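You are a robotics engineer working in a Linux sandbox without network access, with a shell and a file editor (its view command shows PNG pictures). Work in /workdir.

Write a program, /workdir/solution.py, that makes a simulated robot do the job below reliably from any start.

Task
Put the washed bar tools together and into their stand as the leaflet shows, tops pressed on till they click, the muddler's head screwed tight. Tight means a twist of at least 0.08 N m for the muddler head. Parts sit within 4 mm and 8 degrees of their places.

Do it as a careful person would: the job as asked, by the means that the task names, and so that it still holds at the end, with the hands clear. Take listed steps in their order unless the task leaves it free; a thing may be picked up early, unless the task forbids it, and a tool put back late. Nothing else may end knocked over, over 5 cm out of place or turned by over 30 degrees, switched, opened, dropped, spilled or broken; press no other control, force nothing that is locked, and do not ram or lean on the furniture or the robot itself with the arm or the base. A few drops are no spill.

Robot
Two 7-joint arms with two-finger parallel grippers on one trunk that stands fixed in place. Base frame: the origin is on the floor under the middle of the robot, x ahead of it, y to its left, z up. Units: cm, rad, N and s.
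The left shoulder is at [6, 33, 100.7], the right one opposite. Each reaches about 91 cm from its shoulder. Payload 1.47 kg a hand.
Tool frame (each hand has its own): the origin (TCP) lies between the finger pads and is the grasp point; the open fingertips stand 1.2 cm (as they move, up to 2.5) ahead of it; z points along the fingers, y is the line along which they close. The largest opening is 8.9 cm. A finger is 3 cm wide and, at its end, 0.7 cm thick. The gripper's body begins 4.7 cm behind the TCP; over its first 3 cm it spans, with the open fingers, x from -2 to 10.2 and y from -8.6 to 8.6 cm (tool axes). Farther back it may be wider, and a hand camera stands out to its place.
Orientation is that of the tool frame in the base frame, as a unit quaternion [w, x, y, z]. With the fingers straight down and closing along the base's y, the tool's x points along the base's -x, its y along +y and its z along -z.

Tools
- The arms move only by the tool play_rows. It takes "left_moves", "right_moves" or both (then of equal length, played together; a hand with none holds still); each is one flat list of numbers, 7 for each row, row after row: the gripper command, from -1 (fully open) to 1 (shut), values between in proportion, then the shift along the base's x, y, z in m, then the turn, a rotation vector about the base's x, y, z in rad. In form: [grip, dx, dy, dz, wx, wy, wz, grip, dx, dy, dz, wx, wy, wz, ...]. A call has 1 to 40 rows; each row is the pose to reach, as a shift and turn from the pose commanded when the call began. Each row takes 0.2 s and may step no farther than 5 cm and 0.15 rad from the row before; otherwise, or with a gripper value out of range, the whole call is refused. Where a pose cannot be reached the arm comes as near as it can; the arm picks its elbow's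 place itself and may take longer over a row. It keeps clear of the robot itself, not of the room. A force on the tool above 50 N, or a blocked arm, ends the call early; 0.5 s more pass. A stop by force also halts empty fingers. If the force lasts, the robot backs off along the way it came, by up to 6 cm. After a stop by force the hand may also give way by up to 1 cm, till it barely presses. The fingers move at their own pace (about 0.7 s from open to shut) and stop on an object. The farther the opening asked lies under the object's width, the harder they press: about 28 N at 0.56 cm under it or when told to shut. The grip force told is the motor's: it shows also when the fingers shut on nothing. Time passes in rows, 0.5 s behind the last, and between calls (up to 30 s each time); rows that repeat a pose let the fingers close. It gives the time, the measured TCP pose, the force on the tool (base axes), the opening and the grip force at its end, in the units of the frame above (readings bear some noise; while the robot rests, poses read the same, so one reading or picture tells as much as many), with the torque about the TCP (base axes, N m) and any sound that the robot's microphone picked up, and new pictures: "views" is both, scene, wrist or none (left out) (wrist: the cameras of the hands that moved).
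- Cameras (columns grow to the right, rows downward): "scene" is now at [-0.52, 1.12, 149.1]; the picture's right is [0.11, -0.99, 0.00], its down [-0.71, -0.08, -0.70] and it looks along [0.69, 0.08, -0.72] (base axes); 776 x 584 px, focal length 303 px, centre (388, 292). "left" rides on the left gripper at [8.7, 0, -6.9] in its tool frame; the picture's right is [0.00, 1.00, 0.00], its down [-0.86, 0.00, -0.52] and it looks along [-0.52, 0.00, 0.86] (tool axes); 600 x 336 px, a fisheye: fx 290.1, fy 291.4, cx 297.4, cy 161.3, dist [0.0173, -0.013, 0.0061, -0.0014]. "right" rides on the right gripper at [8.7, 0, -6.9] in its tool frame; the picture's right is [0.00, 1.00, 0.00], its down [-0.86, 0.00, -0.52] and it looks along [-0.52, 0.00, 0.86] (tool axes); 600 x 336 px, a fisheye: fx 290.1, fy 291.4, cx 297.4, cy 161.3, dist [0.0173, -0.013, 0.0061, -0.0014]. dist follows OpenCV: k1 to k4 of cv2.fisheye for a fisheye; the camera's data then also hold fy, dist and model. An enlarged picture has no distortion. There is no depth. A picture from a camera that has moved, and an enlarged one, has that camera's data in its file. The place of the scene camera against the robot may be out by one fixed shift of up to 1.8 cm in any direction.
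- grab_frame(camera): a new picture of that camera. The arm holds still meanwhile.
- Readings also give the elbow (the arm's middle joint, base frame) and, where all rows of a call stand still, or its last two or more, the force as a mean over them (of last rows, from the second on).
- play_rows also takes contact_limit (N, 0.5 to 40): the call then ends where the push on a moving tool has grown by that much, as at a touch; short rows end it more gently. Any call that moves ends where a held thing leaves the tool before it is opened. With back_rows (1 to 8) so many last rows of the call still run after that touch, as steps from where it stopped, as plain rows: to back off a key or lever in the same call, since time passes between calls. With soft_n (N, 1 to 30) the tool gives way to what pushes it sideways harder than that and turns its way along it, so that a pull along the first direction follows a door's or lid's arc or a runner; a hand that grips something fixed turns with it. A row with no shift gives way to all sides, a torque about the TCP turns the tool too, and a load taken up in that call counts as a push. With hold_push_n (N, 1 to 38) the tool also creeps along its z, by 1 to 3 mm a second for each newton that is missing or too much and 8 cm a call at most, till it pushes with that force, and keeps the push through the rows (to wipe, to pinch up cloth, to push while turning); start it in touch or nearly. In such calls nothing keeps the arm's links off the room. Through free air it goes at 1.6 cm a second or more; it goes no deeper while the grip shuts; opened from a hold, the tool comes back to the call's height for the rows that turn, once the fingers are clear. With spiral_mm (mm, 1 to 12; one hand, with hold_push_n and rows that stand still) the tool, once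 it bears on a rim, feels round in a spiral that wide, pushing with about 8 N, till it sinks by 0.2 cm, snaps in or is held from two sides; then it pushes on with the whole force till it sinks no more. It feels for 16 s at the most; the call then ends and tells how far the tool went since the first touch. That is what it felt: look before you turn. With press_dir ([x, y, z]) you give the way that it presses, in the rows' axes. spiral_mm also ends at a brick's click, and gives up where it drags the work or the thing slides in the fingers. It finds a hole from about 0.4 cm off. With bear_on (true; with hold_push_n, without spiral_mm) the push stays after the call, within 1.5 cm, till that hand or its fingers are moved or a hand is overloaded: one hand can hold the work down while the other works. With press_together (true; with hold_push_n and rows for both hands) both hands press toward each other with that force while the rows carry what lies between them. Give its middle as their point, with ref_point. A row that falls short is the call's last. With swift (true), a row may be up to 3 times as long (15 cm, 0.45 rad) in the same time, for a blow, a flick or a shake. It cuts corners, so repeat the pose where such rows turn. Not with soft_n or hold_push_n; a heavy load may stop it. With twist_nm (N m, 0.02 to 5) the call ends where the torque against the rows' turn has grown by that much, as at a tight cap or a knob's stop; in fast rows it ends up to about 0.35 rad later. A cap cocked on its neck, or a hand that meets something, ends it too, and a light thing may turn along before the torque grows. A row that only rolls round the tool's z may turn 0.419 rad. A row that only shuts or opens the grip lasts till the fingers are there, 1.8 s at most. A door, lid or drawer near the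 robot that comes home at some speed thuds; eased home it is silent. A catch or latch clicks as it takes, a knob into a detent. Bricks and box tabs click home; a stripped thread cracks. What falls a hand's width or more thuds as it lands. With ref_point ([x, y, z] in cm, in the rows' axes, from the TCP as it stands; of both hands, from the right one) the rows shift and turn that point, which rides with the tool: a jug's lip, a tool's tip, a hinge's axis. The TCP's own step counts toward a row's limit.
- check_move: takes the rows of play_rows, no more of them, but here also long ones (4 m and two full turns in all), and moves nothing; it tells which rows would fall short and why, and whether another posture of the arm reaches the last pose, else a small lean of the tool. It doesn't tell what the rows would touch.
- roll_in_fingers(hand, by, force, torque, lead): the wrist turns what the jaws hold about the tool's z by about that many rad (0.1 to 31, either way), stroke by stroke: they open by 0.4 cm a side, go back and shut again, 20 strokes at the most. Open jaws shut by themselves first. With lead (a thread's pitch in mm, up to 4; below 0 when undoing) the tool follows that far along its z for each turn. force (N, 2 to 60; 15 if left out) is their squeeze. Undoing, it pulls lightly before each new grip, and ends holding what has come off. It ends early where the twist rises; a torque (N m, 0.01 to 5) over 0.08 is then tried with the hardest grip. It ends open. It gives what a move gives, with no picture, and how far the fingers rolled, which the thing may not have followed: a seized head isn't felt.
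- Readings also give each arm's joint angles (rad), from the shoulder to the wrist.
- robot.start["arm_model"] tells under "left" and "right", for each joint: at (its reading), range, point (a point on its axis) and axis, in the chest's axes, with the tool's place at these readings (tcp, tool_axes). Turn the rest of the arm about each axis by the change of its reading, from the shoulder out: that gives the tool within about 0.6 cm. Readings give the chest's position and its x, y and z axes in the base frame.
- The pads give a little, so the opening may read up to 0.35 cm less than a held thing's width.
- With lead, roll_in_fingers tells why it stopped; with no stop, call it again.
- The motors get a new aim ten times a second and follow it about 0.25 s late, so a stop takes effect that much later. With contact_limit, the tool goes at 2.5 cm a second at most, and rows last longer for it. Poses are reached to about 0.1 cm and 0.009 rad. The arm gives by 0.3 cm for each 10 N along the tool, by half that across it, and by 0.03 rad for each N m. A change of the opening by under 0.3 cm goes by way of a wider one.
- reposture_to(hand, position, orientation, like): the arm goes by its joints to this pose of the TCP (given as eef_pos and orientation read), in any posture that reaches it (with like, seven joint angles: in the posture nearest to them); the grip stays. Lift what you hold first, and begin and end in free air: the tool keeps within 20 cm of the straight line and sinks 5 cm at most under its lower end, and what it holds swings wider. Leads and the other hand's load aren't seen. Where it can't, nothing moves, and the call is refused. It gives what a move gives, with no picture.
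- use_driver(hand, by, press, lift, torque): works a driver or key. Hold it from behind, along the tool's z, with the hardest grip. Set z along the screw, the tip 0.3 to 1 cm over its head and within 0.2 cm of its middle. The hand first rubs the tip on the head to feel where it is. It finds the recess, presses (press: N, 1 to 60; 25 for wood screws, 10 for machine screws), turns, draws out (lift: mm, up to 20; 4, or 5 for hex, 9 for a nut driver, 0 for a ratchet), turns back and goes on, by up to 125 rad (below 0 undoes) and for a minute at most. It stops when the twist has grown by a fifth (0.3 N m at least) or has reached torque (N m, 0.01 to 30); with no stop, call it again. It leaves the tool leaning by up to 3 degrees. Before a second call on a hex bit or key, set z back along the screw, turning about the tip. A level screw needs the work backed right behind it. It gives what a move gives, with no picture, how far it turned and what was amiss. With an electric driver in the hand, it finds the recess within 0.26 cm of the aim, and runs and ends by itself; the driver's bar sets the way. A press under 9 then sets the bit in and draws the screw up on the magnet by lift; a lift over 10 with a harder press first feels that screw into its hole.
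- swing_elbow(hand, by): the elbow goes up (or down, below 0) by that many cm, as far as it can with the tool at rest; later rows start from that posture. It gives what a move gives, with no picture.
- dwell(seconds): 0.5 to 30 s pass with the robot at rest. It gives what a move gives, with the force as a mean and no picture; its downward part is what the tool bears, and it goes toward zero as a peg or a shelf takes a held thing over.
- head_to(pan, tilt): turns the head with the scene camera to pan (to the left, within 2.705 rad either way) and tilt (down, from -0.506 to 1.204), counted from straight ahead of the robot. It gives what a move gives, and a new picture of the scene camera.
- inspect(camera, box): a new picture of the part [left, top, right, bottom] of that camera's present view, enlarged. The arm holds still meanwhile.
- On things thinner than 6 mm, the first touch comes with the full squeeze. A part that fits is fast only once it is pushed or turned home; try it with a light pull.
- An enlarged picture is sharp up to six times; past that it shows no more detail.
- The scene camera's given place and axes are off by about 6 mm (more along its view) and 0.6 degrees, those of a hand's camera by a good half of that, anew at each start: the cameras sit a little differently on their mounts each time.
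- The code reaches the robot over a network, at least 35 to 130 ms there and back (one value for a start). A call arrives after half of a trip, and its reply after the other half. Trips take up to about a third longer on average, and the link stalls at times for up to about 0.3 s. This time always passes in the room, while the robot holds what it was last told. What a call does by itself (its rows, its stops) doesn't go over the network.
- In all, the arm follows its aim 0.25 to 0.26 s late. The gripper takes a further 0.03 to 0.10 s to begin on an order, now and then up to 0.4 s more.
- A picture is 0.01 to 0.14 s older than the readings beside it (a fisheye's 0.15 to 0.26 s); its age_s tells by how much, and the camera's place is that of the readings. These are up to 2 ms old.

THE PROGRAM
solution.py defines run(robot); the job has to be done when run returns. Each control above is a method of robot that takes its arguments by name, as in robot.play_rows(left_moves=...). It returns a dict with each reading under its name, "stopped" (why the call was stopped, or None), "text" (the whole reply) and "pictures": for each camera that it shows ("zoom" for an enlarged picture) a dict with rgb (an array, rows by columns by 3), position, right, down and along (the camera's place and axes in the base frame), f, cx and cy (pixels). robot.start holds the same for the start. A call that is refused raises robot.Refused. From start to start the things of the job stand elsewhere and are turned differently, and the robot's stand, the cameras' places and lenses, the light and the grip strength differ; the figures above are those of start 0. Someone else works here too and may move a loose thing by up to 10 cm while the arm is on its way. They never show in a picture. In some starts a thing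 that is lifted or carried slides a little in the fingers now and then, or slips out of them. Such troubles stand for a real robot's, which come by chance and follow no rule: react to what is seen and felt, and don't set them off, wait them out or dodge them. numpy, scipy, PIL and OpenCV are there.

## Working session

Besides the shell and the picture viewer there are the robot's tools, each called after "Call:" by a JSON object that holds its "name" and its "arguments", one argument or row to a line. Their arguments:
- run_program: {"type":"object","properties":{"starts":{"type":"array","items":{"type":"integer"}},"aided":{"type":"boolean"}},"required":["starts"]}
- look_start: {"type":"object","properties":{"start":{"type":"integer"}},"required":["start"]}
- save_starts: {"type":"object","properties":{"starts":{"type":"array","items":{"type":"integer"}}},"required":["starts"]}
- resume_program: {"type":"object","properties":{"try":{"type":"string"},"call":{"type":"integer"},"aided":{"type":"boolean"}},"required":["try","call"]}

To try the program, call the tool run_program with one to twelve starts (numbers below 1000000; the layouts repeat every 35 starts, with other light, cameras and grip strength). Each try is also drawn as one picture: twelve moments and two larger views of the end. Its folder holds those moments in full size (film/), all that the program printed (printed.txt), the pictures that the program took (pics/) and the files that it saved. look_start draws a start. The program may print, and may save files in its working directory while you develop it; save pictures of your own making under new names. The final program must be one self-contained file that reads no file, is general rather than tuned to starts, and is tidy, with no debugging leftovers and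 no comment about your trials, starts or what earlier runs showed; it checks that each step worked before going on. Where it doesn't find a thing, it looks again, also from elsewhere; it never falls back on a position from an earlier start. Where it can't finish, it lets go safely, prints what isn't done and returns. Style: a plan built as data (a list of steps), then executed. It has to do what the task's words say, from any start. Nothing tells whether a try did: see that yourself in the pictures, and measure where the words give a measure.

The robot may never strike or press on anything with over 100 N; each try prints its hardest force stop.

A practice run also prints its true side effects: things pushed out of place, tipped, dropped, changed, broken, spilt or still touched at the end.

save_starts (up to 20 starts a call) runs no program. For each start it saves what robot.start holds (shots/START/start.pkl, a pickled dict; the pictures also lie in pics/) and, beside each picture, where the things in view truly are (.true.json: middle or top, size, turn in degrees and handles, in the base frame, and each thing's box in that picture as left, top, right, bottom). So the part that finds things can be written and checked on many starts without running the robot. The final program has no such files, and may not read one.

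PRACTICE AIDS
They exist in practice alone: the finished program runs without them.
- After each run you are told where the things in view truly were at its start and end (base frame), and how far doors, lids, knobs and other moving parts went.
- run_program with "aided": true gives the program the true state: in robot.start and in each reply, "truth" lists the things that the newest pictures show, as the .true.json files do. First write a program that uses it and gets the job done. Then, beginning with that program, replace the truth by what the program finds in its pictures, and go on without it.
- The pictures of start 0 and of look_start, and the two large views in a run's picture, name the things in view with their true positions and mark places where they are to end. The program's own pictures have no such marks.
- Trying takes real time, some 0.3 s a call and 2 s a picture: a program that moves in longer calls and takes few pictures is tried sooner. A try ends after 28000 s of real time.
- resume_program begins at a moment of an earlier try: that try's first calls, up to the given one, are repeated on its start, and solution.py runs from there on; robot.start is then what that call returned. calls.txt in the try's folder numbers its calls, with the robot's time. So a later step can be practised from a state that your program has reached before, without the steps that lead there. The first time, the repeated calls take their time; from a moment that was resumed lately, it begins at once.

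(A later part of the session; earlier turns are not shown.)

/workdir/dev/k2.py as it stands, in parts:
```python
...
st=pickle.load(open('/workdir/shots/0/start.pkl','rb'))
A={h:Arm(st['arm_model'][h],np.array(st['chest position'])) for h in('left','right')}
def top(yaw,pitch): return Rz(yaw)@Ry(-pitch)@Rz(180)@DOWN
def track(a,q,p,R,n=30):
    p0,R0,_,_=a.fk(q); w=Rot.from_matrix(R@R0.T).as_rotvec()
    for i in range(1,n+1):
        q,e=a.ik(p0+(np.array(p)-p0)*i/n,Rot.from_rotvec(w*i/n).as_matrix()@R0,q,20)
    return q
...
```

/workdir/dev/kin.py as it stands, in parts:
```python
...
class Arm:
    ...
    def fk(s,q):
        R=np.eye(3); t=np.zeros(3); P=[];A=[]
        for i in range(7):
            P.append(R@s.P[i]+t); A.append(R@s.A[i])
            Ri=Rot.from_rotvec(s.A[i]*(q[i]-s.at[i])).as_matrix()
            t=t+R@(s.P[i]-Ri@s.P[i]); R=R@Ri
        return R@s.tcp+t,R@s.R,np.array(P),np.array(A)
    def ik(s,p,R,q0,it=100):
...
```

```bash
cd /workdir; ls; ls dev runs; cat dev/base.py dev/base2.py
```

```text
dev
pics
runs
shots
solution.py
start0
dev:
base.py
base2.py
cal0.pkl
cam.py
e1.py
e2.py
e3.py
e4.py
e5.py
e6.py
e7.py
g1.py
g2.py
g3.py
g4.py
k2.py
kin.py
sheet.py

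runs:
002_start0
003_start0
004_start0
005_start0
006_start0
007_start0
008_start0
008_start1
008_start2
009_start0
009_start35
009_start70
import numpy as np, pickle, time, cv2
from scipy.spatial.transform import Rotation as Rot
def q2R(q): return Rot.from_quat([q[1],q[2],q[3],q[0]]).as_matrix()
def R2q(R):
    x,y,z,w=Rot.from_matrix(R).as_quat(); return [w,x,y,z]
DOWN=np.diag([-1.,1,-1])
def Rz(a): return Rot.from_euler('z',a,degrees=True).as_matrix()
def Ry(a): return Rot.from_euler('y',a,degrees=True).as_matrix()
def Rx(a): return Rot.from_euler('x',a,degrees=True).as_matrix()
def ori(yaw=0,pitch=0,roll=0):
    # pitch>0: fingers point forward (away from the camera side)
    return Rz(yaw)@Ry(-pitch)@Rx(roll)@DOWN
class B:
    def __init__(s,robot):
        s.r=robot; s.last=robot.start; s.grip={'left':-1,'right':-1}; s.log=[]; s.t0=time.time()
    def pose(s,h): return np.array(s.last[h+'_eef_pos']),q2R(s.last[h+'_orientation'])
    def call(s,name,**k):
        r=getattr(s.r,name)(**k)
        if 'left_eef_pos' in r: s.last=r
        return r
    def rows(s,h,p,R,grip,step=3.,rstep=.12,hold=0):
        p0,R0=s.pose(h)
        d=np.array(p,float)-p0 if p is not None else np.zeros(3)
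        w=Rot.from_matrix(R@R0.T).as_rotvec() if R is not None else np.zeros(3)
        n=int(max(1,np.ceil(np.linalg.norm(d)/step),np.ceil(np.linalg.norm(w)/rstep)))
        n=min(n,40-hold)
        out=[]
        for i in list(range(1,n+1))+[n]*hold: out+= [grip]+list(d*i/n/100)+list(w*i/n)
        return [float(x) for x in out]
    def move(s,h,p=None,R=None,grip=None,step=3.,rstep=.12,hold=0,show=True,**k):
        if grip is not None: s.grip[h]=grip
        r=s.call('play_rows',**{h+'_moves':s.rows(h,p,R,s.grip[h],step,rstep,hold)},**k)
        if show: s.show(h,p,R)
        return r
    def show(s,h,p=None,R=None):
        r=s.last; pp,RR=s.pose(h)
        e='' if p is None else f' err {np.round(pp-p,2)}'
        if R is not None: e+=f' rot {np.round(np.degrees(Rot.from_matrix(RR@R.T).as_rotvec()),2)}'
        print(f"t={r['t']} {h} {pp}{e} F {r[h+'_wrist_force']} T {r[h+'_torque']} gap {r[h+'_finger_gap']} gf {r[h+'_grip_force']} stop {r['stopped']}")
    def snap(s,cam,box=None,tag=''):
        r=s.r.grab_frame(camera=cam) if box is None else s.r.inspect(camera=cam,box=[int(x) for x in box])
        pic=list(r['pictures'].values())[0]
        s.log.append(dict(tag=tag,cam=cam,box=box,pic=pic,state={k:v for k,v in s.last.items() if k not in('pictures','text','arm_model')},truth=r.get('truth')))
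        return pic
    def save(s): pickle.dump(s.log,open('log.pkl','wb'))
def top(yaw,pitch): return Rz(yaw)@Ry(-pitch)@Rz(180)@DOWN
def G(gap): return float(np.clip(1-2*gap/8.9,-1,1))
class E(B):
    def rp(b,h,p,R,like):
        b.call('reposture_to',hand=h,position=[float(a) for a in p],orientation=[float(a) for a in R2q(R)],like=like)
        b.show(h,p,R); print('   ',b.last[h+'_joint angles'],b.last[h+'_elbow'])
    def go(b,h,p=None,R=None,gap=None,hold=2,**k):
        r=b.move(h,p,R,None if gap is None else G(gap),hold=hold,**k)
        extra=[l for l in r['text'].split('\n') if not any(l.startswith(a) for a in('t:','left_','right_','chest','head pan','left joints','right joints'))]
        if extra: print('    EXTRA',extra)
        return r
    def by(b,h,d,**k): return b.go(h,b.pose(h)[0]+np.array(d,float),None,**k)
    def tr(b,name,cam='scene',box=None):
        b.snap(cam,box,name); 
        for t in b.log[-1]['truth'] or []:
            if any(n in t['name'] for n in name.split('|')): print('    TRUTH',t['name'],t['centre'],t['yaw'],t['tilt'],t['foot_top_z'])
    def pick(b,h,xy,z,yaw,pitch,d,w,up=104,op=1.6):
        R=top(yaw,pitch); p=np.r_[xy,z]-d*R[:,2]
        b.go(h,np.r_[p[:2],up],R,gap=w+op); b.go(h,p+[0,0,2],R); b.go(h,p,R,contact_limit=4); b.go(h,gap=0,hold=3)
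        return R
    def over(b,h,xy,z,yaw,pitch,d,up=104):
        R=top(yaw,pitch); p=np.r_[xy,z]-d*R[:,2]
        b.go(h,np.r_[b.pose(h)[0][:2],up]); b.go(h,np.r_[p[:2],up],R); b.go(h,p,R); b.go(h,p,R); print('   ',b.last[h+'_joint angles'])
def hole(u,v):
    a=np.radians(-0.15); return np.array([71.21,6.835])+v*np.array([np.cos(a),np.sin(a)])+u*np.array([np.sin(a),-np.cos(a)])
TIPG=[0,1,2.2,4.5,6.7,8.9]; TIPZ=[2.45,2.55,2.55,2.45,2.0,1.2]
class H:
    def __init__(s,robot,h,sh):
        s.r=robot; s.h=h; s.sh=sh; s.grip=-1; s.sync()
    def meas(s): return np.array(s.sh.last[s.h+'_eef_pos']),q2R(s.sh.last[s.h+'_orientation'])
    def sync(s): s.p,s.R=s.meas()
    def rp(s,p,R,like):
        s.sh.call('reposture_to',hand=s.h,position=[float(a) for a in p],orientation=[float(a) for a in R2q(R)],like=like); s.p,s.R=np.array(p,float),R; s.show('rp')
    def show(s,tag=''):
        r=s.sh.last;h=s.h;p,R=s.meas()
        extra=[l[:150] for l in r['text'].split('\n') if not any(l.startswith(a) for a in('t:','left_','right_','chest','head pan','left joints','right joints'))]
        print(f"{r['t']} {h[0]} {tag} {p} e{np.round(p-s.p,2)} {np.round(np.degrees(Rot.from_matrix(R@s.R.T).as_rotvec()),1)} F{r[h+'_wrist_force']} T{r[h+'_torque']} g{r[h+'_finger_gap']}/{r[h+'_grip_force']}",*extra)
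    def path(s,poses,gap=None,tag='',**k):
        if gap is not None: s.grip=G(gap)
        for i in range(0,len(poses),40):
            ch=poses[i:i+40]; rows=[]
            for p,R in ch: rows+=[s.grip]+list((p-s.p)/100)+list(Rot.from_matrix(R@s.R.T).as_rotvec())
            r=s.sh.call('play_rows',**{s.h+'_moves':[float(x) for x in rows]},**k)
            if r['stopped']: s.sync(); break
            s.p,s.R=ch[-1]
        s.show(tag); return r
    def line(s,a,b,step=4,rstep=.13):
        w=Rot.from_matrix(b[1]@a[1].T).as_rotvec(); n=int(max(1,np.ceil(np.linalg.norm(b[0]-a[0])/step),np.ceil(np.linalg.norm(w)/rstep)))
        return [(a[0]+(b[0]-a[0])*i/n,Rot.from_rotvec(w*i/n).as_matrix()@a[1]) for i in range(1,n+1)]
    def via(s,way,step=4,hold=0,**k):
        P=[];a=(s.p,s.R)
        for p,R in way: b=(np.array(p,float),R); P+=s.line(a,b,step); a=b
        return s.path(P+[a]*hold,**k)
    def by(s,d,**k): return s.via([(s.p+np.array(d,float),s.R)],**k)
    def trim(s,p,R,n=2):
        for i in range(n):
            pm,Rm=s.meas(); e=p-pm
            if np.linalg.norm(e)<.04: break
            s.via([(s.p+.6*e,s.R)],tag='trim'); print('     left',np.round(p-s.meas()[0],2))
def gpose(xy,zc,yaw,pitch,w,ahead=.4):
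    # zc: height of the finger's lowest corner
    R=top(yaw,pitch); tip=np.interp(w,TIPG,TIPZ); f=np.array([np.cos(np.radians(yaw)),np.sin(np.radians(yaw)),0])
    return np.r_[xy,zc]-ahead*f-R@[-1.5,0,tip],R
def up(p,z): return np.r_[p[:2],z]
def pick(a,xy,zc,yaw,pitch,w,z=102,op=1.4,ahead=.4):
    p,R=gpose(xy,zc,yaw,pitch,w,ahead)
    a.via([(up(a.p,max(a.p[2],z)),a.R),(up(p,z),R),(p+[0,0,2],R)],gap=w+op,tag='pre'); a.via([(p,R)],step=1,tag='down'); a.trim(p,R,1); a.by([0,0,0],gap=0,tag='shut')
def over(a,xy,zc,yaw,pitch,w,z=102,ahead=.4):
    p,R=gpose(xy,zc,yaw,pitch,w,ahead)
    a.via([(up(a.p,z),a.R),(up(p,z),R),(p+[0,0,1],R),(p,R)],hold=1,tag='over'); a.trim(p,R); print('   ',a.sh.last[a.h+'_joint angles'])
```

```bash
cd /workdir; cat dev/kin.py dev/k2.py dev/cam.py dev/e7.py
```

```text
import numpy as np, pickle, sys
sys.path.insert(0,'/workdir/dev')
from base import *
class Arm:
    def __init__(s,m,chest):
        s.at=np.array(m['at']); s.lo,s.hi=np.array(m['range']).T
        s.P=np.array(m['point'])+chest; s.A=np.array(m['axis']); s.A/=np.linalg.norm(s.A,axis=1)[:,None]
        s.tcp=np.array(m['tcp'])+chest; s.R=np.array(m['tool_axes']).T
    def fk(s,q):
        R=np.eye(3); t=np.zeros(3); P=[];A=[]
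        for i in range(7):
            P.append(R@s.P[i]+t); A.append(R@s.A[i])
            Ri=Rot.from_rotvec(s.A[i]*(q[i]-s.at[i])).as_matrix()
            t=t+R@(s.P[i]-Ri@s.P[i]); R=R@Ri
        return R@s.tcp+t,R@s.R,np.array(P),np.array(A)
    def ik(s,p,R,q0,it=100):
        q=np.array(q0,float)
        for _ in range(it):
            pp,RR,P,A=s.fk(q)
            e=np.r_[(p-pp)/30,Rot.from_matrix(R@RR.T).as_rotvec()]
            if np.linalg.norm(e)<1e-4: break
            J=np.vstack([np.cross(A,pp-P).T/30,A.T])
            dq=J.T@np.linalg.solve(J@J.T+1e-3*np.eye(6),e)
            q=np.clip(q+dq*min(1,.3/np.abs(dq).max()),s.lo,s.hi)
        return q,np.linalg.norm(e)
if __name__=='__main__':
    st=pickle.load(open('/workdir/shots/0/start.pkl','rb'))
    for h in('left','right'):
        a=Arm(st['arm_model'][h],np.array(st['chest position']))
        p,R,P,A=a.fk(np.zeros(7)); print(h,p.round(2),R.round(3),P.round(2),A.round(3),sep='\n')
    L=pickle.load(open('/workdir/runs/003_start0/log.pkl','rb'))
    a=Arm(st['arm_model']['left'],np.array(st['chest position']))
    for e in L[::2]:
        p,R,P,A=a.fk(e['state']['left_joint angles']); print((p-e['state']['left_eef_pos']).round(2),P[3].round(1),e['state']['left_elbow'])
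    for s in range(20):
        st=pickle.load(open(f'/workdir/shots/{s}/start.pkl','rb')); print(s,st['left_joint angles'],st['right_joint angles'],st['left_orientation'],st['right_orientation'],st['pictures']['scene']['f'],st['pictures']['left']['f'])
from kin import *
st=pickle.load(open('/workdir/shots/0/start.pkl','rb'))
A={h:Arm(st['arm_model'][h],np.array(st['chest position'])) for h in('left','right')}
def top(yaw,pitch): return Rz(yaw)@Ry(-pitch)@Rz(180)@DOWN
def track(a,q,p,R,n=30):
    p0,R0,_,_=a.fk(q); w=Rot.from_matrix(R@R0.T).as_rotvec()
    for i in range(1,n+1):
        q,e=a.ik(p0+(np.array(p)-p0)*i/n,Rot.from_rotvec(w*i/n).as_matrix()@R0,q,20)
    return q
if __name__=='__main__':
  T=[('left',[0.723,-0.374,-0.124,1.977,-0.045,1.536,-2.532],[40,45,115],ori(0),[0.852,-0.611,-0.78,1.847,-0.417,1.74,-3.047]),
  ('left',[0.848,-0.609,-0.777,1.848,-0.419,1.738,-3.046],[60,5,106],ori(0),[0.915,0.593,-0.726,1.084,0.38,1.588,-2.854]),
  ('left',[0.567, 0.935, -0.581, 0.393, 0.522, 1.967, -2.784],[55,5,104],ori(0,20),[1.576, 0.126, -1.037, 1.859, -0.103, 0.92, -2.532]),
  ('left',[-0.663,-1.169,0.358,2.681,0.764,0.935,-0.641],[68,6,104],top(-20,45),[-1.714,-0.497,2.021,1.833,0.922,0.38,-0.546]),
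  ('left',[-1.714,-0.497,2.021,1.833,0.922,0.38,-0.546],[60,6,102],top(-20,60),[-2.403, -0.11, 3.049, 2.309, 0.724, -0.391, -0.531]),
  ('right',[-0.658, -1.175, 0.354, 2.686, 0.768, 0.93, -0.646],[68,4,104],top(30,45),[-1.772, -0.641, 2.103, 1.611, 1.025, 0.515, -0.614]),
  ('right',[-2.004, -0.293, 2.793, 2.037, 1.175, -0.363, -0.822],[66,-20,106],top(10,40),[-1.482, -0.469, 1.562, 1.997, 0.871, 0.546, -0.543]),
  ('left',[0.565, -1.068, -0.213, 2.923, -1.063, 0.394, 1.005],[40,40,112],top(0,45),[0.576, -1.283, -0.545, 2.653, -0.801, 0.967, 0.398])]
  for h,q,p,R,q1 in T:
    print(track(A[h],q,p,R).round(2),np.round(q1,2))
import numpy as np, cv2, pickle
def proj(pic,P):
    P=np.asarray(P,float); d=P-pic['position']
    x,y,z=d@pic['right'],d@pic['down'],d@pic['along']
    if pic.get('model')=='fisheye':
        r=np.hypot(x,y)+1e-12; t=np.arctan2(r,z); k=pic['dist']
        td=t*(1+k[0]*t**2+k[1]*t**4+k[2]*t**6+k[3]*t**8)
        return np.stack([pic['cx']+pic['f']*td*x/r,pic['cy']+pic['fy']*td*y/r],-1)
    return np.stack([pic['cx']+pic['f']*x/z,pic['cy']+pic['f']*y/z],-1)
def rectify(pic,o,u,v,ur,vr,s):
    U,V=np.meshgrid(np.arange(ur[0],ur[1],1/s),np.arange(vr[1],vr[0],-1/s))
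    P=o+U[...,None]*u+V[...,None]*v
    m=proj(pic,P).astype(np.float32)
    return cv2.remap(pic['rgb'],m[...,0],m[...,1],cv2.INTER_CUBIC)
def grid(im,ur,vr,s,step=1,lab=2):
    im=im.copy(); ov=im.copy()
    for a in np.arange(np.ceil(ur[0]),ur[1],step):
        x=int(round((a-ur[0])*s)); cv2.line(ov,(x,0),(x,im.shape[0]),(0,255,255) if a else (255,0,0),1)
    for a in np.arange(np.ceil(vr[0]),vr[1],step):
        y=int(round((vr[1]-a)*s)); cv2.line(ov,(0,y),(im.shape[1],y),(0,255,255) if a else (255,0,0),1)
    im=cv2.addWeighted(im,.7,ov,.3,0)
    for a in np.arange(np.ceil(ur[0]),ur[1],step):
        if a%lab==0: cv2.putText(im,'%g'%a,(int(round((a-ur[0])*s))+1,10),0,.35,(255,255,0))
    for a in np.arange(np.ceil(vr[0]),vr[1],step):
        if a%lab==0: cv2.putText(im,'%g'%a,(1,int(round((vr[1]-a)*s))-1),0,.35,(255,255,0))
    return im
def gam(im,g=.6): return (255*(im/255.)**g).astype(np.uint8)
def tile(ims,n):
    h=max(i.shape[0] for i in ims); w=max(i.shape[1] for i in ims)
    out=np.zeros((h*((len(ims)+n-1)//n),w*n,3),np.uint8)
    for k,i in enumerate(ims): out[k//n*h:k//n*h+i.shape[0],k%n*w:k%n*w+i.shape[1]]=i
    return out
def save(im,f='/tmp/a.png'): cv2.imwrite(f,np.ascontiguousarray(im[...,::-1]))
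def variant():
    import os
    for i in range(12):
        try: os.mkdir(f'/tmp/var/{i}'); return i
        except FileExistsError: pass
def press(a,b,name,n=14,d=.15,lim=30):
    for i in range(n):
        a.by([0,0,-d],hold=1,tag='press')
        if b.last[a.h+'_wrist_force'][2]>lim: break
    b.tr(name,a.h)
def run(robot):
    b=E(robot); L=H(robot,'left',b); R=H(robot,'right',b); v=variant(); print('variant',v)
    T={t['name']:np.array(t['centre'][:2]) for t in robot.start['truth']}
    R.rp([50,-40,110],top(10,35),[-.3,-.3,-.5,1.8,0,1.2,0])
    L.rp([50,30,110],top(-10,35),[-.3,-.3,-.5,1.8,0,1.2,0])
    if v==0:
        pick(L,T['wooden muddler handle'],89,-20,30,2.2)
        over(L,hole(6.4,0),89+4.5,-20,30,2.2,z=103)
        L.by([0,0,-4.5],step=.5,contact_limit=4,tag='in'); L.by([0,0,0],gap=3.4); L.via([(L.p+[0,0,10],L.R),([50,35,110],L.R)]); b.tr('handle','left')
        pick(R,T['muddler head'],80.9,25,25,2.7,z=104,op=1)
        R.by([0,0,18]); b.tr('head','right')
        over(R,hole(6.4,0),94.6+.9+.5,60,30,2.7,z=104); b.tr('head|handle','right')
        R.by([0,0,-2.2],step=.25,contact_limit=3,tag='on'); b.tr('head|handle','right')
        c=np.r_[hole(6.4,0),0]
        def turn(deg,dz,step,**k):
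            n=int(np.ceil(abs(deg)/step)); P=[(c+Rz(deg*i/n)@(R.p-c)+[0,0,dz*i/n],Rz(deg*i/n)@R.R) for i in range(1,n+1)]
            return R.path(P,**k)
        R.by([0,0,-.15],hold=1,tag='push')
        for i in range(6):
            turn(-70,-.04,8,tag='turn'); b.tr('head|handle','right'); print(b.last['right_joint angles'])
            R.by([0,0,0],gap=3.6); turn(70,0,8,tag='back'); R.by([0,0,0],gap=0)
    if v==1:
        S=hole(-7.2,3.4)
        pick(L,T['brass shaker body'],86.5,-5,30,5.6,z=100); over(L,S,86.5+4.5,-15,30,5.6,z=99)
        L.by([0,0,-4.5],step=.5,contact_limit=4,tag='in'); L.by([0,0,0],gap=7); L.by([0,0,8]); b.tr('body','left')
        pick(L,T['brass strainer top'],83.85,-5,30,2.55,z=102); L.by([0,0,5]); b.tr('top','left')
        over(L,S,90.6+3.85+.4,-15,30,2.55,z=102); b.tr('top|body','left')
        L.by([0,0,-2],step=.25,contact_limit=3,tag='on'); b.tr('top|body','left'); press(L,b,'top|body')
        L.by([0,0,0],gap=4); L.by([0,0,4]); b.tr('top|body','left')
        pick(L,T['brass shaker cap'],80.5,-30,30,3.2,z=102); L.by([0,0,20]); b.tr('cap','left')
        over(L,S,95.3+.5+.4,-15,30,3.2,z=104); b.tr('cap|top','left')
        L.by([0,0,-3],step=.25,contact_limit=3,tag='on'); b.tr('top|cap','left'); press(L,b,'top|cap')
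        L.by([0,0,0],gap=4.6); L.by([0,0,3]); b.tr('top|cap','left')
    if v==2:
        pick(R,[70.5,-18.2],90,2,45,.56,z=106); R.by([0,0,5]); b.tr('stirrer','right')
        over(R,hole(6.8,6),90+4,10,45,.56,z=103); b.tr('stirrer','right')
        R.by([0,0,-4.6],step=.5,contact_limit=4,tag='in'); R.by([0,0,0],gap=2); R.via([(R.p-4*R.R[:,2],R.R),([50,-40,110],R.R)]); b.tr('stirrer','right')
        pick(L,T['bitters bottle'],87.7,-5,30,2.1,z=102); over(L,hole(0,0),87.7+4.5,-15,30,2.1,z=102)
        L.by([0,0,-4.5],step=.5,contact_limit=4,tag='in'); L.by([0,0,0],gap=3.4); L.via([(L.p+[0,0,10],L.R),([50,35,110],L.R)]); b.tr('bottle','left')
        R.via([([50,-20,105],top(-10,20))])
        pick(R,[54.3,-16.02],84.15,-10,20,2.04,z=102,op=1,ahead=.2); R.by([0,0,12]); b.tr('x','right'); b.tr('x','scene',[420,200,520,300])
        over(R,hole(0,0),90.4+.15+2,25,20,2.04,z=102,ahead=.2); b.tr('bottle','right');  b.tr('x','scene',[340,200,440,300])
        R.by([0,0,-3],step=.25,contact_limit=3,tag='on'); press(R,b,'bottle')
        R.by([0,0,0],gap=3.2); R.by([0,0,4]); b.tr('bottle','right')
    b.save()
```

View /workdir/start0/pics/000_scene.png

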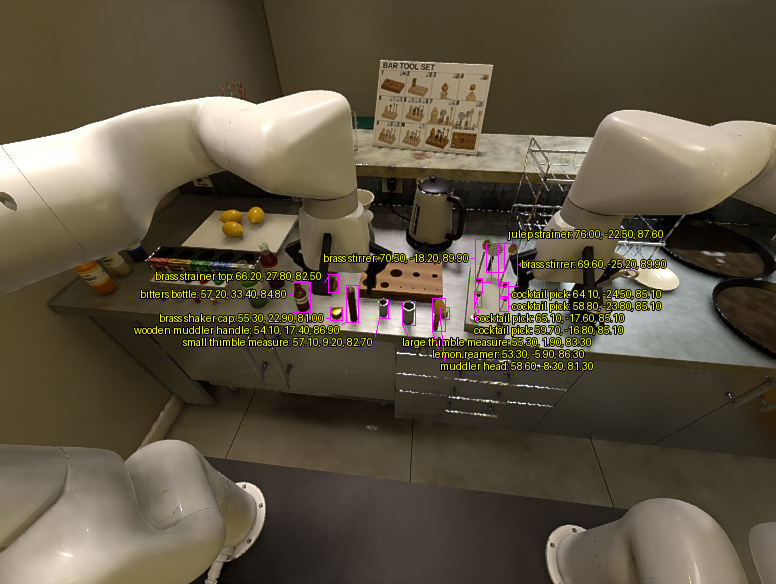

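```bash
cd /workdir; cat dev/g1.py dev/g2.py dev/g4.py dev/sheet.py; ls runs/009_start0 runs/009_start35; cat runs/009_start35/printed.txt | cut -c1-220 | head -40
```

```text
from cam import *
from base import *
from scipy.optimize import least_squares
from scipy.ndimage import map_coordinates, gaussian_filter
L=pickle.load(open('../runs/005_start0/log.pkl','rb'))+pickle.load(open('../runs/003_start0/log.pkl','rb'))
V=[e for e in L if 'stand' in e['tag'] and e['cam']!='scene' or e['tag'] in('wz0','wz2','wz3','wz4')]
def corr(pic,c):
    A=np.column_stack([pic['right'],pic['down'],pic['along']])
    U,_,Vt=np.linalg.svd(A); A=U@Vt
    B=A@Rot.from_rotvec(c[3:6]).as_matrix()
    o=dict(pic); o['position']=pic['position']+A@c[:3]; o['right'],o['down'],o['along']=B.T
    if len(c)>6: o['f']=pic['f']*(1+c[6])
    return o
if __name__=='__main__':
    ims=[]
    for e in V[:3]+V[4:7]:
        ur,vr=(-22,10),(60,82)
        im=grid(rectify(e['pic'],np.array([0,0,83.6]),np.array([0,-1,0]),np.array([1,0,0]),ur,vr,20),ur,vr,20); ims.append(im)
    save(tile(ims,3))
from g1 import *
H=np.array([[74.8,14.2,2.62],[77.5,6.9,.67],[77.5,0,.5],[77.5,-5.5,.5],[71.4,6.9,2.02],[71.4,.4,1.22],[71.4,-5.5,.95],[66,15.2,1.82],[65.5,9.9,1.42],[65.1,4.9,.27],[65.1,1.2,.27],[65.1,-2.4,.27],[65.1,-6.1,.27]])
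def unproj(pic,uv,z):
    d=pic['along']+np.outer((uv[:,0]-pic['cx'])/pic['f'],pic['right'])+np.outer((uv[:,1]-pic['cy'])/pic['f'],pic['down'])
    return pic['position']+d*((z-pic['position'][2])/d[:,2])[:,None]
obs=[]
for vi,e in enumerate(V):
    pic=e['pic']; g=gaussian_filter(pic['rgb'][...,0].astype(float),.6)
    # coarse shift
    best=None; a=np.linspace(0,2*np.pi,48,endpoint=False); N=np.c_[np.cos(a),np.sin(a),0*a]
    def samp(P): uv=proj(pic,P); return map_coordinates(g,[uv[...,1],uv[...,0]],order=1,mode='nearest')
    for dx in np.arange(-.9,.9,.05):
      for dy in np.arange(-.9,.9,.05):
        C=np.c_[H[:,0]+dx,H[:,1]+dy,np.full(13,83.6)][:,None]
        s=(samp(C+N*(H[:,2,None,None]+.08))-samp(C+N*(H[:,2,None,None]-.08))).sum()
        if best is None or s>best[0]: best=(s,dx,dy)
    for k,(x,y,r) in enumerate(H):
        C=np.array([x+best[1],y+best[2],83.6]); t=np.arange(-.2,.2,.01)
        P=C+N[:,None]*(r+t)[None,:,None]; s=samp(P); d=np.gradient(s,axis=1); j=d.argmax(1)
        w=np.clip(d-d.max(1,keepdims=True)*.5,0,None)*(np.abs(np.arange(len(t))[None]-j[:,None])<8)
        tt=(w*t).sum(1)/(w.sum(1)+1e-9); ok=(s[:,-1]-s[:,0]>20)&(j>3)&(j<len(t)-4)
        if ok.mean()>.85: obs.append((vi,k,proj(pic,C+N*(r+tt)[:,None])[ok]))
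def res(x,usef):
    Hh=x[:39].reshape(13,3); z=x[39]; c={'left':x[40:47].copy(),'right':x[47:54].copy()}
    if not usef: c['left'][6]=c['right'][6]=0
    P=[corr(e['pic'],c[e['cam']]) for e in V]; out=[]
    for vi,k,uv in obs:
        Q=unproj(P[vi],uv,z); out.append(np.hypot(*(Q[:,:2]-Hh[k,:2]).T)-Hh[k,2])
    return np.r_[np.concatenate(out),x[40:54]*np.tile([.03,.03,.03,1,1,1,1],2)]
for usef in(0,1):
    s=least_squares(res,np.r_[H.ravel(),83.6,np.zeros(14)],args=(usef,),loss='soft_l1',f_scale=.02,x_scale='jac')
    x=s.x; print('rms',s.fun.std(),'z',x[39]); print(x[40:47].round(4),x[47:54].round(4))
    if not usef: print(x[:39].reshape(13,3).round(3)); pickle.dump(x,open('cal0.pkl','wb'))
    # per view residual shift
    Hh=x[:39].reshape(13,3)
    for vi,e in enumerate(V):
        p=corr(e['pic'],x[40:47] if e['cam']=='left' else x[47:54]); A=[];b=[]
        for v,k,uv in obs:
            if v==vi:
                Q=unproj(p,uv,x[39])[:,:2]-Hh[k,:2]; r=np.hypot(*Q.T); A.append(Q/r[:,None]); b.append(r-Hh[k,2])
        A=np.vstack(A);b=np.concatenate(b); print(e['tag'],len(b),np.linalg.lstsq(A,b,rcond=None)[0].round(3),b.std().round(3))
from cam import *
import json
def truth(s):
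    allt={}
    for c in ['scene','left','right']:
        for t in json.load(open(f'/workdir/shots/{s}/pics/000_{c}.true.json'))['things']:
            allt[(t['name'],tuple(t['centre']))]=t
    return list(allt.values())
if __name__=='__main__':
  ims=[]
  for s in range(20):
    st=pickle.load(open(f'../shots/{s}/start.pkl','rb')); T=truth(s)
    j=[t for t in T if 'julep' in t['name']][0]
    ur,vr=(-60,55),(38,105); sc=4.3
    im=gam(rectify(st['pictures']['scene'],np.array([0,0,82]),np.array([0,-1,0]),np.array([1,0,0]),ur,vr,sc),.8)
    im=grid(im,ur,vr,sc,10,10)
    for t in T:
        c=(int((-t['centre'][1]-ur[0])*sc),int((vr[1]-t['centre'][0])*sc)); cv2.circle(im,c,int(t['size'][0]/2*sc),(255,0,255),1)
    ims.append(im); print(s,j['centre'][:2],j['yaw'])
  save(tile(ims,4))
  import collections
  D=collections.defaultdict(list); gaps=[]
  for s in range(20):
    T=[t for t in truth(s) if t['foot_top_z'][0]<80.3]
    for t in T: D[t['name']].append(t['centre'][:2])
    gaps.append(min(np.hypot(*(np.array(a['centre'][:2])-b['centre'][:2]))-a['size'][0]/2-b['size'][0]/2 for a in T for b in T if a is not b))
  for k,v in D.items(): print(k,np.min(v,0),np.max(v,0))
  print(np.round(gaps,1))
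import sys,glob
from cam import *
d=sorted(glob.glob('/workdir/runs/%s*'%sys.argv[1]))[-1]
L=pickle.load(open(d+'/log.pkl','rb')); ims=[]
n=int(sys.argv[2]) if len(sys.argv)>2 else 3
for e in L:
    im=gam(e['pic']['rgb'],.7); s=min(1,1800/n/im.shape[1]); im=cv2.resize(im,None,fx=s,fy=s,interpolation=cv2.INTER_AREA)
    cv2.putText(im,e['tag'],(5,15),0,.5,(255,255,255)); ims.append(im)
save(tile(ims,n))
runs/009_start0:
calls.txt
film
film.png
log.pkl
pics
printed.txt
solution.py

runs/009_start35:
calls.txt
film
film.png
log.pkl
pics
printed.txt
solution.py
variant 1
2.9 r rp [ 50.03 -39.98 109.99] e[ 0.03  0.02 -0.01] [ 0.2  0.2 -0.1] F[0.5, 0.4, -0.3] T[-0.01, -0.05, 0.0] g8.89/0.1
6.7 l rp [ 49.97  29.97 109.99] e[-0.03 -0.03 -0.01] [ 0.2 -0.2  0.2] F[-0.3, -0.3, -0.3] T[-0.01, -0.01, -0.02] g8.87/0.0
9.7 l pre [74.55 28.53 90.84] e[-0.04 -0.09 -0.34] [-0.1 -0.  -0. ] F[-0.3, -0.1, 0.2] T[0.0, -0.04, -0.03] g7.01/0.1
10.7 l down [74.59 28.68 89.02] e[ 0.    0.06 -0.16] [-0.1 -0.2  0.1] F[-0.3, -0.2, 0.3] T[0.02, -0.01, 0.02] g7.01/0.1
11.4 l trim [74.6  28.56 89.12] e[ 0.01 -0.02 -0.15] [-0.1 -0.2 -0. ] F[-0.6, -0.8, 0.3] T[-0.01, -0.01, -0.01] g7.01/0.0
     left [-0.01  0.06  0.06]
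12.9 l shut [74.58 28.55 89.23] e[-0.01 -0.03 -0.04] [-0.1 -0.2  0.1] F[0.8, -0.1, 0.1] T[0.0, 0.0, -0.02] g5.55/27.6
15.7 l over [74.46 14.03 94.02] e[0. 0. 0.] [0. 0. 0.] F[-0.6, 0.7, 0.1] T[0.0, 0.02, -0.04] g0.02/23.0 stopped in row 11 (left hand): the held thing left the tool; the commanded pose is now the measured one
16.4 l trim [74.39 13.98 93.82] e[-0.05 -0.08  0.01] [0. 0. 0.] F[0.5, -0.9, -0.4] T[0.0, 0.0, 0.04] g0.02/22.3
     left [ 0.03  0.1  -0.14]
17.2 l trim [74.37 14.13 93.73] e[-0.09  0.01  0.  ] [-0.   0.   0.1] F[0.5, -0.1, -0.3] T[0.02, 0.03, 0.03] g0.02/22.5
     left [ 0.05 -0.05 -0.05]
    [0.154, 0.524, 0.136, 1.628, -0.145, 0.473, 0.105]
19.4 l in [74.6  14.17 90.93] e[0. 0. 0.] [0. 0. 0.] F[-0.3, 0.5, 0.1] T[0.02, -0.02, 0.02] g0.02/22.5 stopped in row 8 (left hand): the force on the tool changed by as much as was asked; the commanded pose now lies on t
20.7 l  [74.48 14.16 90.93] e[-0.12 -0.01  0.  ] [0. 0. 0.] F[-0.1, 0.1, 0.1] T[0.01, 0.01, 0.01] g6.95/0.1
21.6 l  [74.53 14.11 99.17] e[-0.07 -0.06  0.24] [0.  0.1 0. ] F[-0.3, -0.2, -1.3] T[0.01, -0.02, 0.01] g6.95/0.0
    TRUTH brass shaker body [71.5, 10.9, 86.5] -17.0 87 [82.3, 90.7]
24.4 l pre [65.65 27.76 88.79] e[-0.18 -0.07 -0.01] [-0.1  0.1 -0. ] F[-0.3, -0.1, -0.2] T[-0.01, -0.01, 0.01] g3.97/0.1
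25.4 l down [65.65 27.76 86.79] e[-0.18 -0.07 -0.01] [-0.1  0.1  0.1] F[0.0, 0.6, 0.0] T[0.02, 0.01, 0.0] g3.97/0.0
26.1 l trim [65.77 27.91 86.86] e[-0.17  0.03  0.06] [-0.1  0.1  0.1] F[-0.6, -0.8, -0.7] T[0.01, -0.01, 0.0] g3.97/0.2
     left [ 0.06 -0.08 -0.06]
27.1 l shut [65.76 27.87 86.86] e[-0.18 -0.01  0.06] [-0.1  0.1 -0. ] F[0.1, 0.2, 0.8] T[0.05, 0.03, 0.0] g2.58/27.7
28.0 l  [65.78 27.71 91.81] e[-0.16 -0.17  0.01] [-0.2  0.1  0.1] F[-0.4, 0.0, -0.5] T[-0.01, -0.01, 0.0] g2.58/27.6
    TRUTH brass strainer top [66.2, 27.7, 87.5] 175.0 0 [85.0, 90.1]
30.8 l over [73.97 14.11 97.88] e[-0.3  -0.01  0.08] [-0.   0.1  0.1] F[-1.2, 0.0, 0.1] T[-0.03, 0.01, -0.03] g2.58/28.1
31.6 l trim [74.27 14.07 97.88] e[-0.18 -0.06  0.14] [-0.   0.1  0.1] F[0.0, -0.4, -0.5] T[-0.02, -0.01, 0.02] g2.58/27.6
     left [ 0.    0.05 -0.08]
32.3 l trim [74.29 14.09 97.75] e[-0.17 -0.07  0.06] [-0.   0.1  0.1] F[0.7, -0.1, -0.6] T[0.03, 0.0, 0.01] g2.58/27.4
     left [-0.02  0.03  0.05]
    [0.145, 0.478, 0.15, 1.578, -0.127, 0.569, 0.089]
    TRUTH brass shaker body [71.5, 10.9, 86.5] -17.0 87 [82.3, 90.7]
    TRUTH brass strainer top [74.7, 14.0, 93.4] 165.0 0 [90.9, 96.0]
34.5 l on [74.31 14.12 95.74] e[-0.15 -0.04  0.05] [-0.   0.1  0.1] F[0.4, 0.1, -0.7] T[-0.01, -0.01, 0.01] g2.58/27.8
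    TRUTH brass shaker body [71.5, 10.9, 86.5] -17.0 87 [82.3, 90.7]
    TRUTH brass strainer top [74.7, 14.0, 91.4] 165.0 0 [88.9, 94.0]
35.5 l press [74.31 14.13 95.66] e[-0.15 -0.03  0.12] [-0.   0.1  0.1] F[0.1, 0.7, 0.9] T[-0.03, 0.02, 0.02] g2.58/27.6
36.5 l press [74.31 14.13 95.66] e[-0.15 -0.03  0.27] [-0.   0.1  0.1] F[0.4, 0.4, 1.4] T[-0.04, 0.05, 0.0] g2.58/27.6
37.4 l press [74.39 14.14 95.63] e[-0.07 -0.02  0.39] [-0.2 -0.   0.1] F[0.4, 0.3, 2.9] T[-0.05, -0.01, 0.03] g2.58/28.1
38.4 l press [74.4  14.14 95.62] e[-0.06 -0.02  0.53] [-0.1 -0.2  0.1] F[0.7, 0.1, 5.4] T[-0.04, 0.0, -0.03] g2.58/28.4
```

```bash
cd /workdir/dev; cat > t1.py <<'E'
from k2 import *
np.set_printoptions(linewidth=200,suppress=True)
print(st['arm_model']['left']['range']); print(st['arm_model']['right']['range'])
a=A['left']; print(a.fk(np.zeros(7))[2].round(2)); print(a.fk(np.zeros(7))[3].round(2)); print(a.fk(np.zeros(7))[1].round(2))
a=A['right']; print(a.fk(np.zeros(7))[2].round(2)); print(a.fk(np.zeros(7))[3].round(2)); print(a.fk(np.zeros(7))[1].round(2))
a=A['left']
q0,e=a.ik(np.array([50,30,110.]),top(-10,35),[-.3,-.3,-.5,1.8,0,1.2,0]); print(q0.round(2))
for x in (70,57):
  for pitch in (45,60,75,85):
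    q=track(a,q0,[x-12,8,100],top(-20,pitch)); q=track(a,q,[x,0.4,90],top(-20,pitch)); print(x,pitch,q.round(2),a.fk(q)[2][3].round(0))
  rng=np.random.default_rng(0)
  for i in range(12):
    q,e=a.ik(np.array([x,.4,90.]),top(-20,85),rng.uniform(a.lo,a.hi)*.6,200)
    if e<1e-3: print('  ',q.round(2),a.fk(q)[2][3].round(0),a.fk(q)[2][5].round(0))
E
python3 t1.py
```

```text
[[-3.05433, 3.05433], [-2.02458, 2.05949], [-3.05433, 3.05433], [-0.05236, 3.15905], [-3.05433, 3.05433], [-1.65806, 3.10669], [-3.05433, 3.05433]]
[[-3.05433, 3.05433], [-2.02458, 2.05949], [-3.05433, 3.05433], [-0.05236, 3.15905], [-3.05433, 3.05433], [-1.65806, 3.10669], [-3.05433, 3.05433]]
[[  6.    33.   100.7 ]
 [  6.    33.   100.7 ]
 [  6.    33.   130.  ]
 [ 11.25  33.   130.  ]
 [  3.5   33.   164.24]
 [  3.5   33.   164.24]
 [ -4.1   33.   173.94]]
[[ 0.  0. -1.]
 [-0.  1.  0.]
 [ 0.  0. -1.]
 [-0.  1.  0.]
 [ 0.  0. -1.]
 [-0.  1.  0.]
 [ 0.  0. -1.]]
[[-1.  0. -0.]
 [-0. -1. -0.]
 [-0. -0.  1.]]
[[  6.   -33.   100.7 ]
 [  6.   -33.   100.7 ]
 [  6.   -33.   130.  ]
 [ 11.25 -33.   130.  ]
 [  3.5  -33.   164.25]
 [  3.5  -33.   164.25]
 [ -4.1  -33.01 173.95]]
[[ 0.  0.  1.]
 [ 0.  1.  0.]
 [ 0. -0.  1.]
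 [-0.  1. -0.]
 [ 0.  0.  1.]
 [-0.  1.  0.]
 [ 0. -0.  1.]]
[[-1.  0.  0.]
 [-0. -1. -0.]
 [ 0. -0.  1.]]
[ 0.12 -0.57 -0.07  2.42  0.05  0.68 -0.15]
70 45 [ 0.24  0.6   0.19  1.71 -1.14  0.12  1.1 ] [ 26.  27. 122.]
70 60 [-2.18 -0.74  2.52  1.92 -0.21 -0.47  0.6 ] [ 22.  16. 119.]
70 75 [ 0.38  0.84  0.24  1.87  0.29 -0.92 -0.31] [ 29.  22. 117.]
70 85 [ 0.48  0.96  0.09  1.8   0.21 -1.12 -0.15] [ 30.  20. 113.]
   [ 0.88  0.65 -0.41  1.87 -2.9   0.78 -3.05] [ 21.  18. 121.] [ 47.   8. 100.]
   [-1.76 -1.66  1.75  1.9   0.14 -0.88  1.47] [16.  5. 97.] [49. 16. 91.]
   [ 0.03  0.68  0.53  1.9  -2.97  0.89  2.72] [ 28.  30. 121.] [49. 12. 99.]
   [-2.21 -1.03  2.61  1.83  0.26 -1.03  0.35] [ 24.  12. 112.] [47. 11. 85.]
   [-0.08  0.72  0.66  1.9  -2.99  0.9   2.64] [ 29.  32. 120.] [49. 12. 99.]
   [ 1.55  1.32 -1.26  1.8  -2.92  0.58 -2.1 ] [ 12.   4. 107.] [45.  3. 96.]
   [ 1.    1.07 -0.62  1.84  0.27 -1.02  0.44] [ 24.  11. 111.] [47. 12. 85.]
   [ 1.34  1.5  -1.24  1.89  0.2  -0.9   1.21] [ 17.   6. 101.] [49. 16. 90.]
57 45 [-1.8  -0.39  2.33  2.29 -0.24 -0.19  0.59] [ 13.  20. 126.]
57 60 [-1.65 -0.61  2.22  2.38  0.02 -0.61  0.55] [ 12.  14. 123.]
57 75 [ 0.14  0.8   0.71  2.26  0.42 -1.28 -0.55] [ 29.  26. 118.]
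57 85 [ 0.31  0.87  0.48  2.2   0.3  -1.46 -0.38] [ 29.  23. 116.]
   [ 1.41  0.46 -0.73  2.31 -2.72  0.93 -3.05] [ 12.  17. 125.] [ 34.   8. 100.]
   [-1.36 -1.55  1.87  2.36  0.26 -0.95  1.35] [  5.   3. 100.] [36. 16. 91.]
   [-0.76  1.49  1.34  2.38  3.05  1.27  1.77] [ 31.  49. 102.] [37. 16. 94.]
   [ 0.13  0.39  0.54  2.35 -2.81  1.11  2.81] [ 21.  28. 126.] [35. 11. 99.]
   [-1.8  -0.95  2.46  2.28  0.44 -1.19  0.47] [ 15.   8. 115.] [35. 12. 85.]
   [-1.69 -1.03  2.32  2.3   0.44 -1.14  0.61] [ 13.   7. 113.] [35. 13. 86.]
   [ 1.99  1.27 -1.32  2.21 -2.79  0.57 -2.14] [ -1.   5. 108.] [32.  3. 96.]
   [ 0.14  0.97  0.69  2.19  0.24 -1.5  -0.56] [ 32.  26. 114.] [32.  5. 86.]
   [ 1.29  0.92 -0.64  2.28  0.44 -1.21  0.42] [ 16.   9. 115.] [34. 12. 85.]
   [ 1.79  1.6  -1.3   2.37  0.23 -0.94  1.42] [ 4.  3. 98.] [36. 16. 91.]
```

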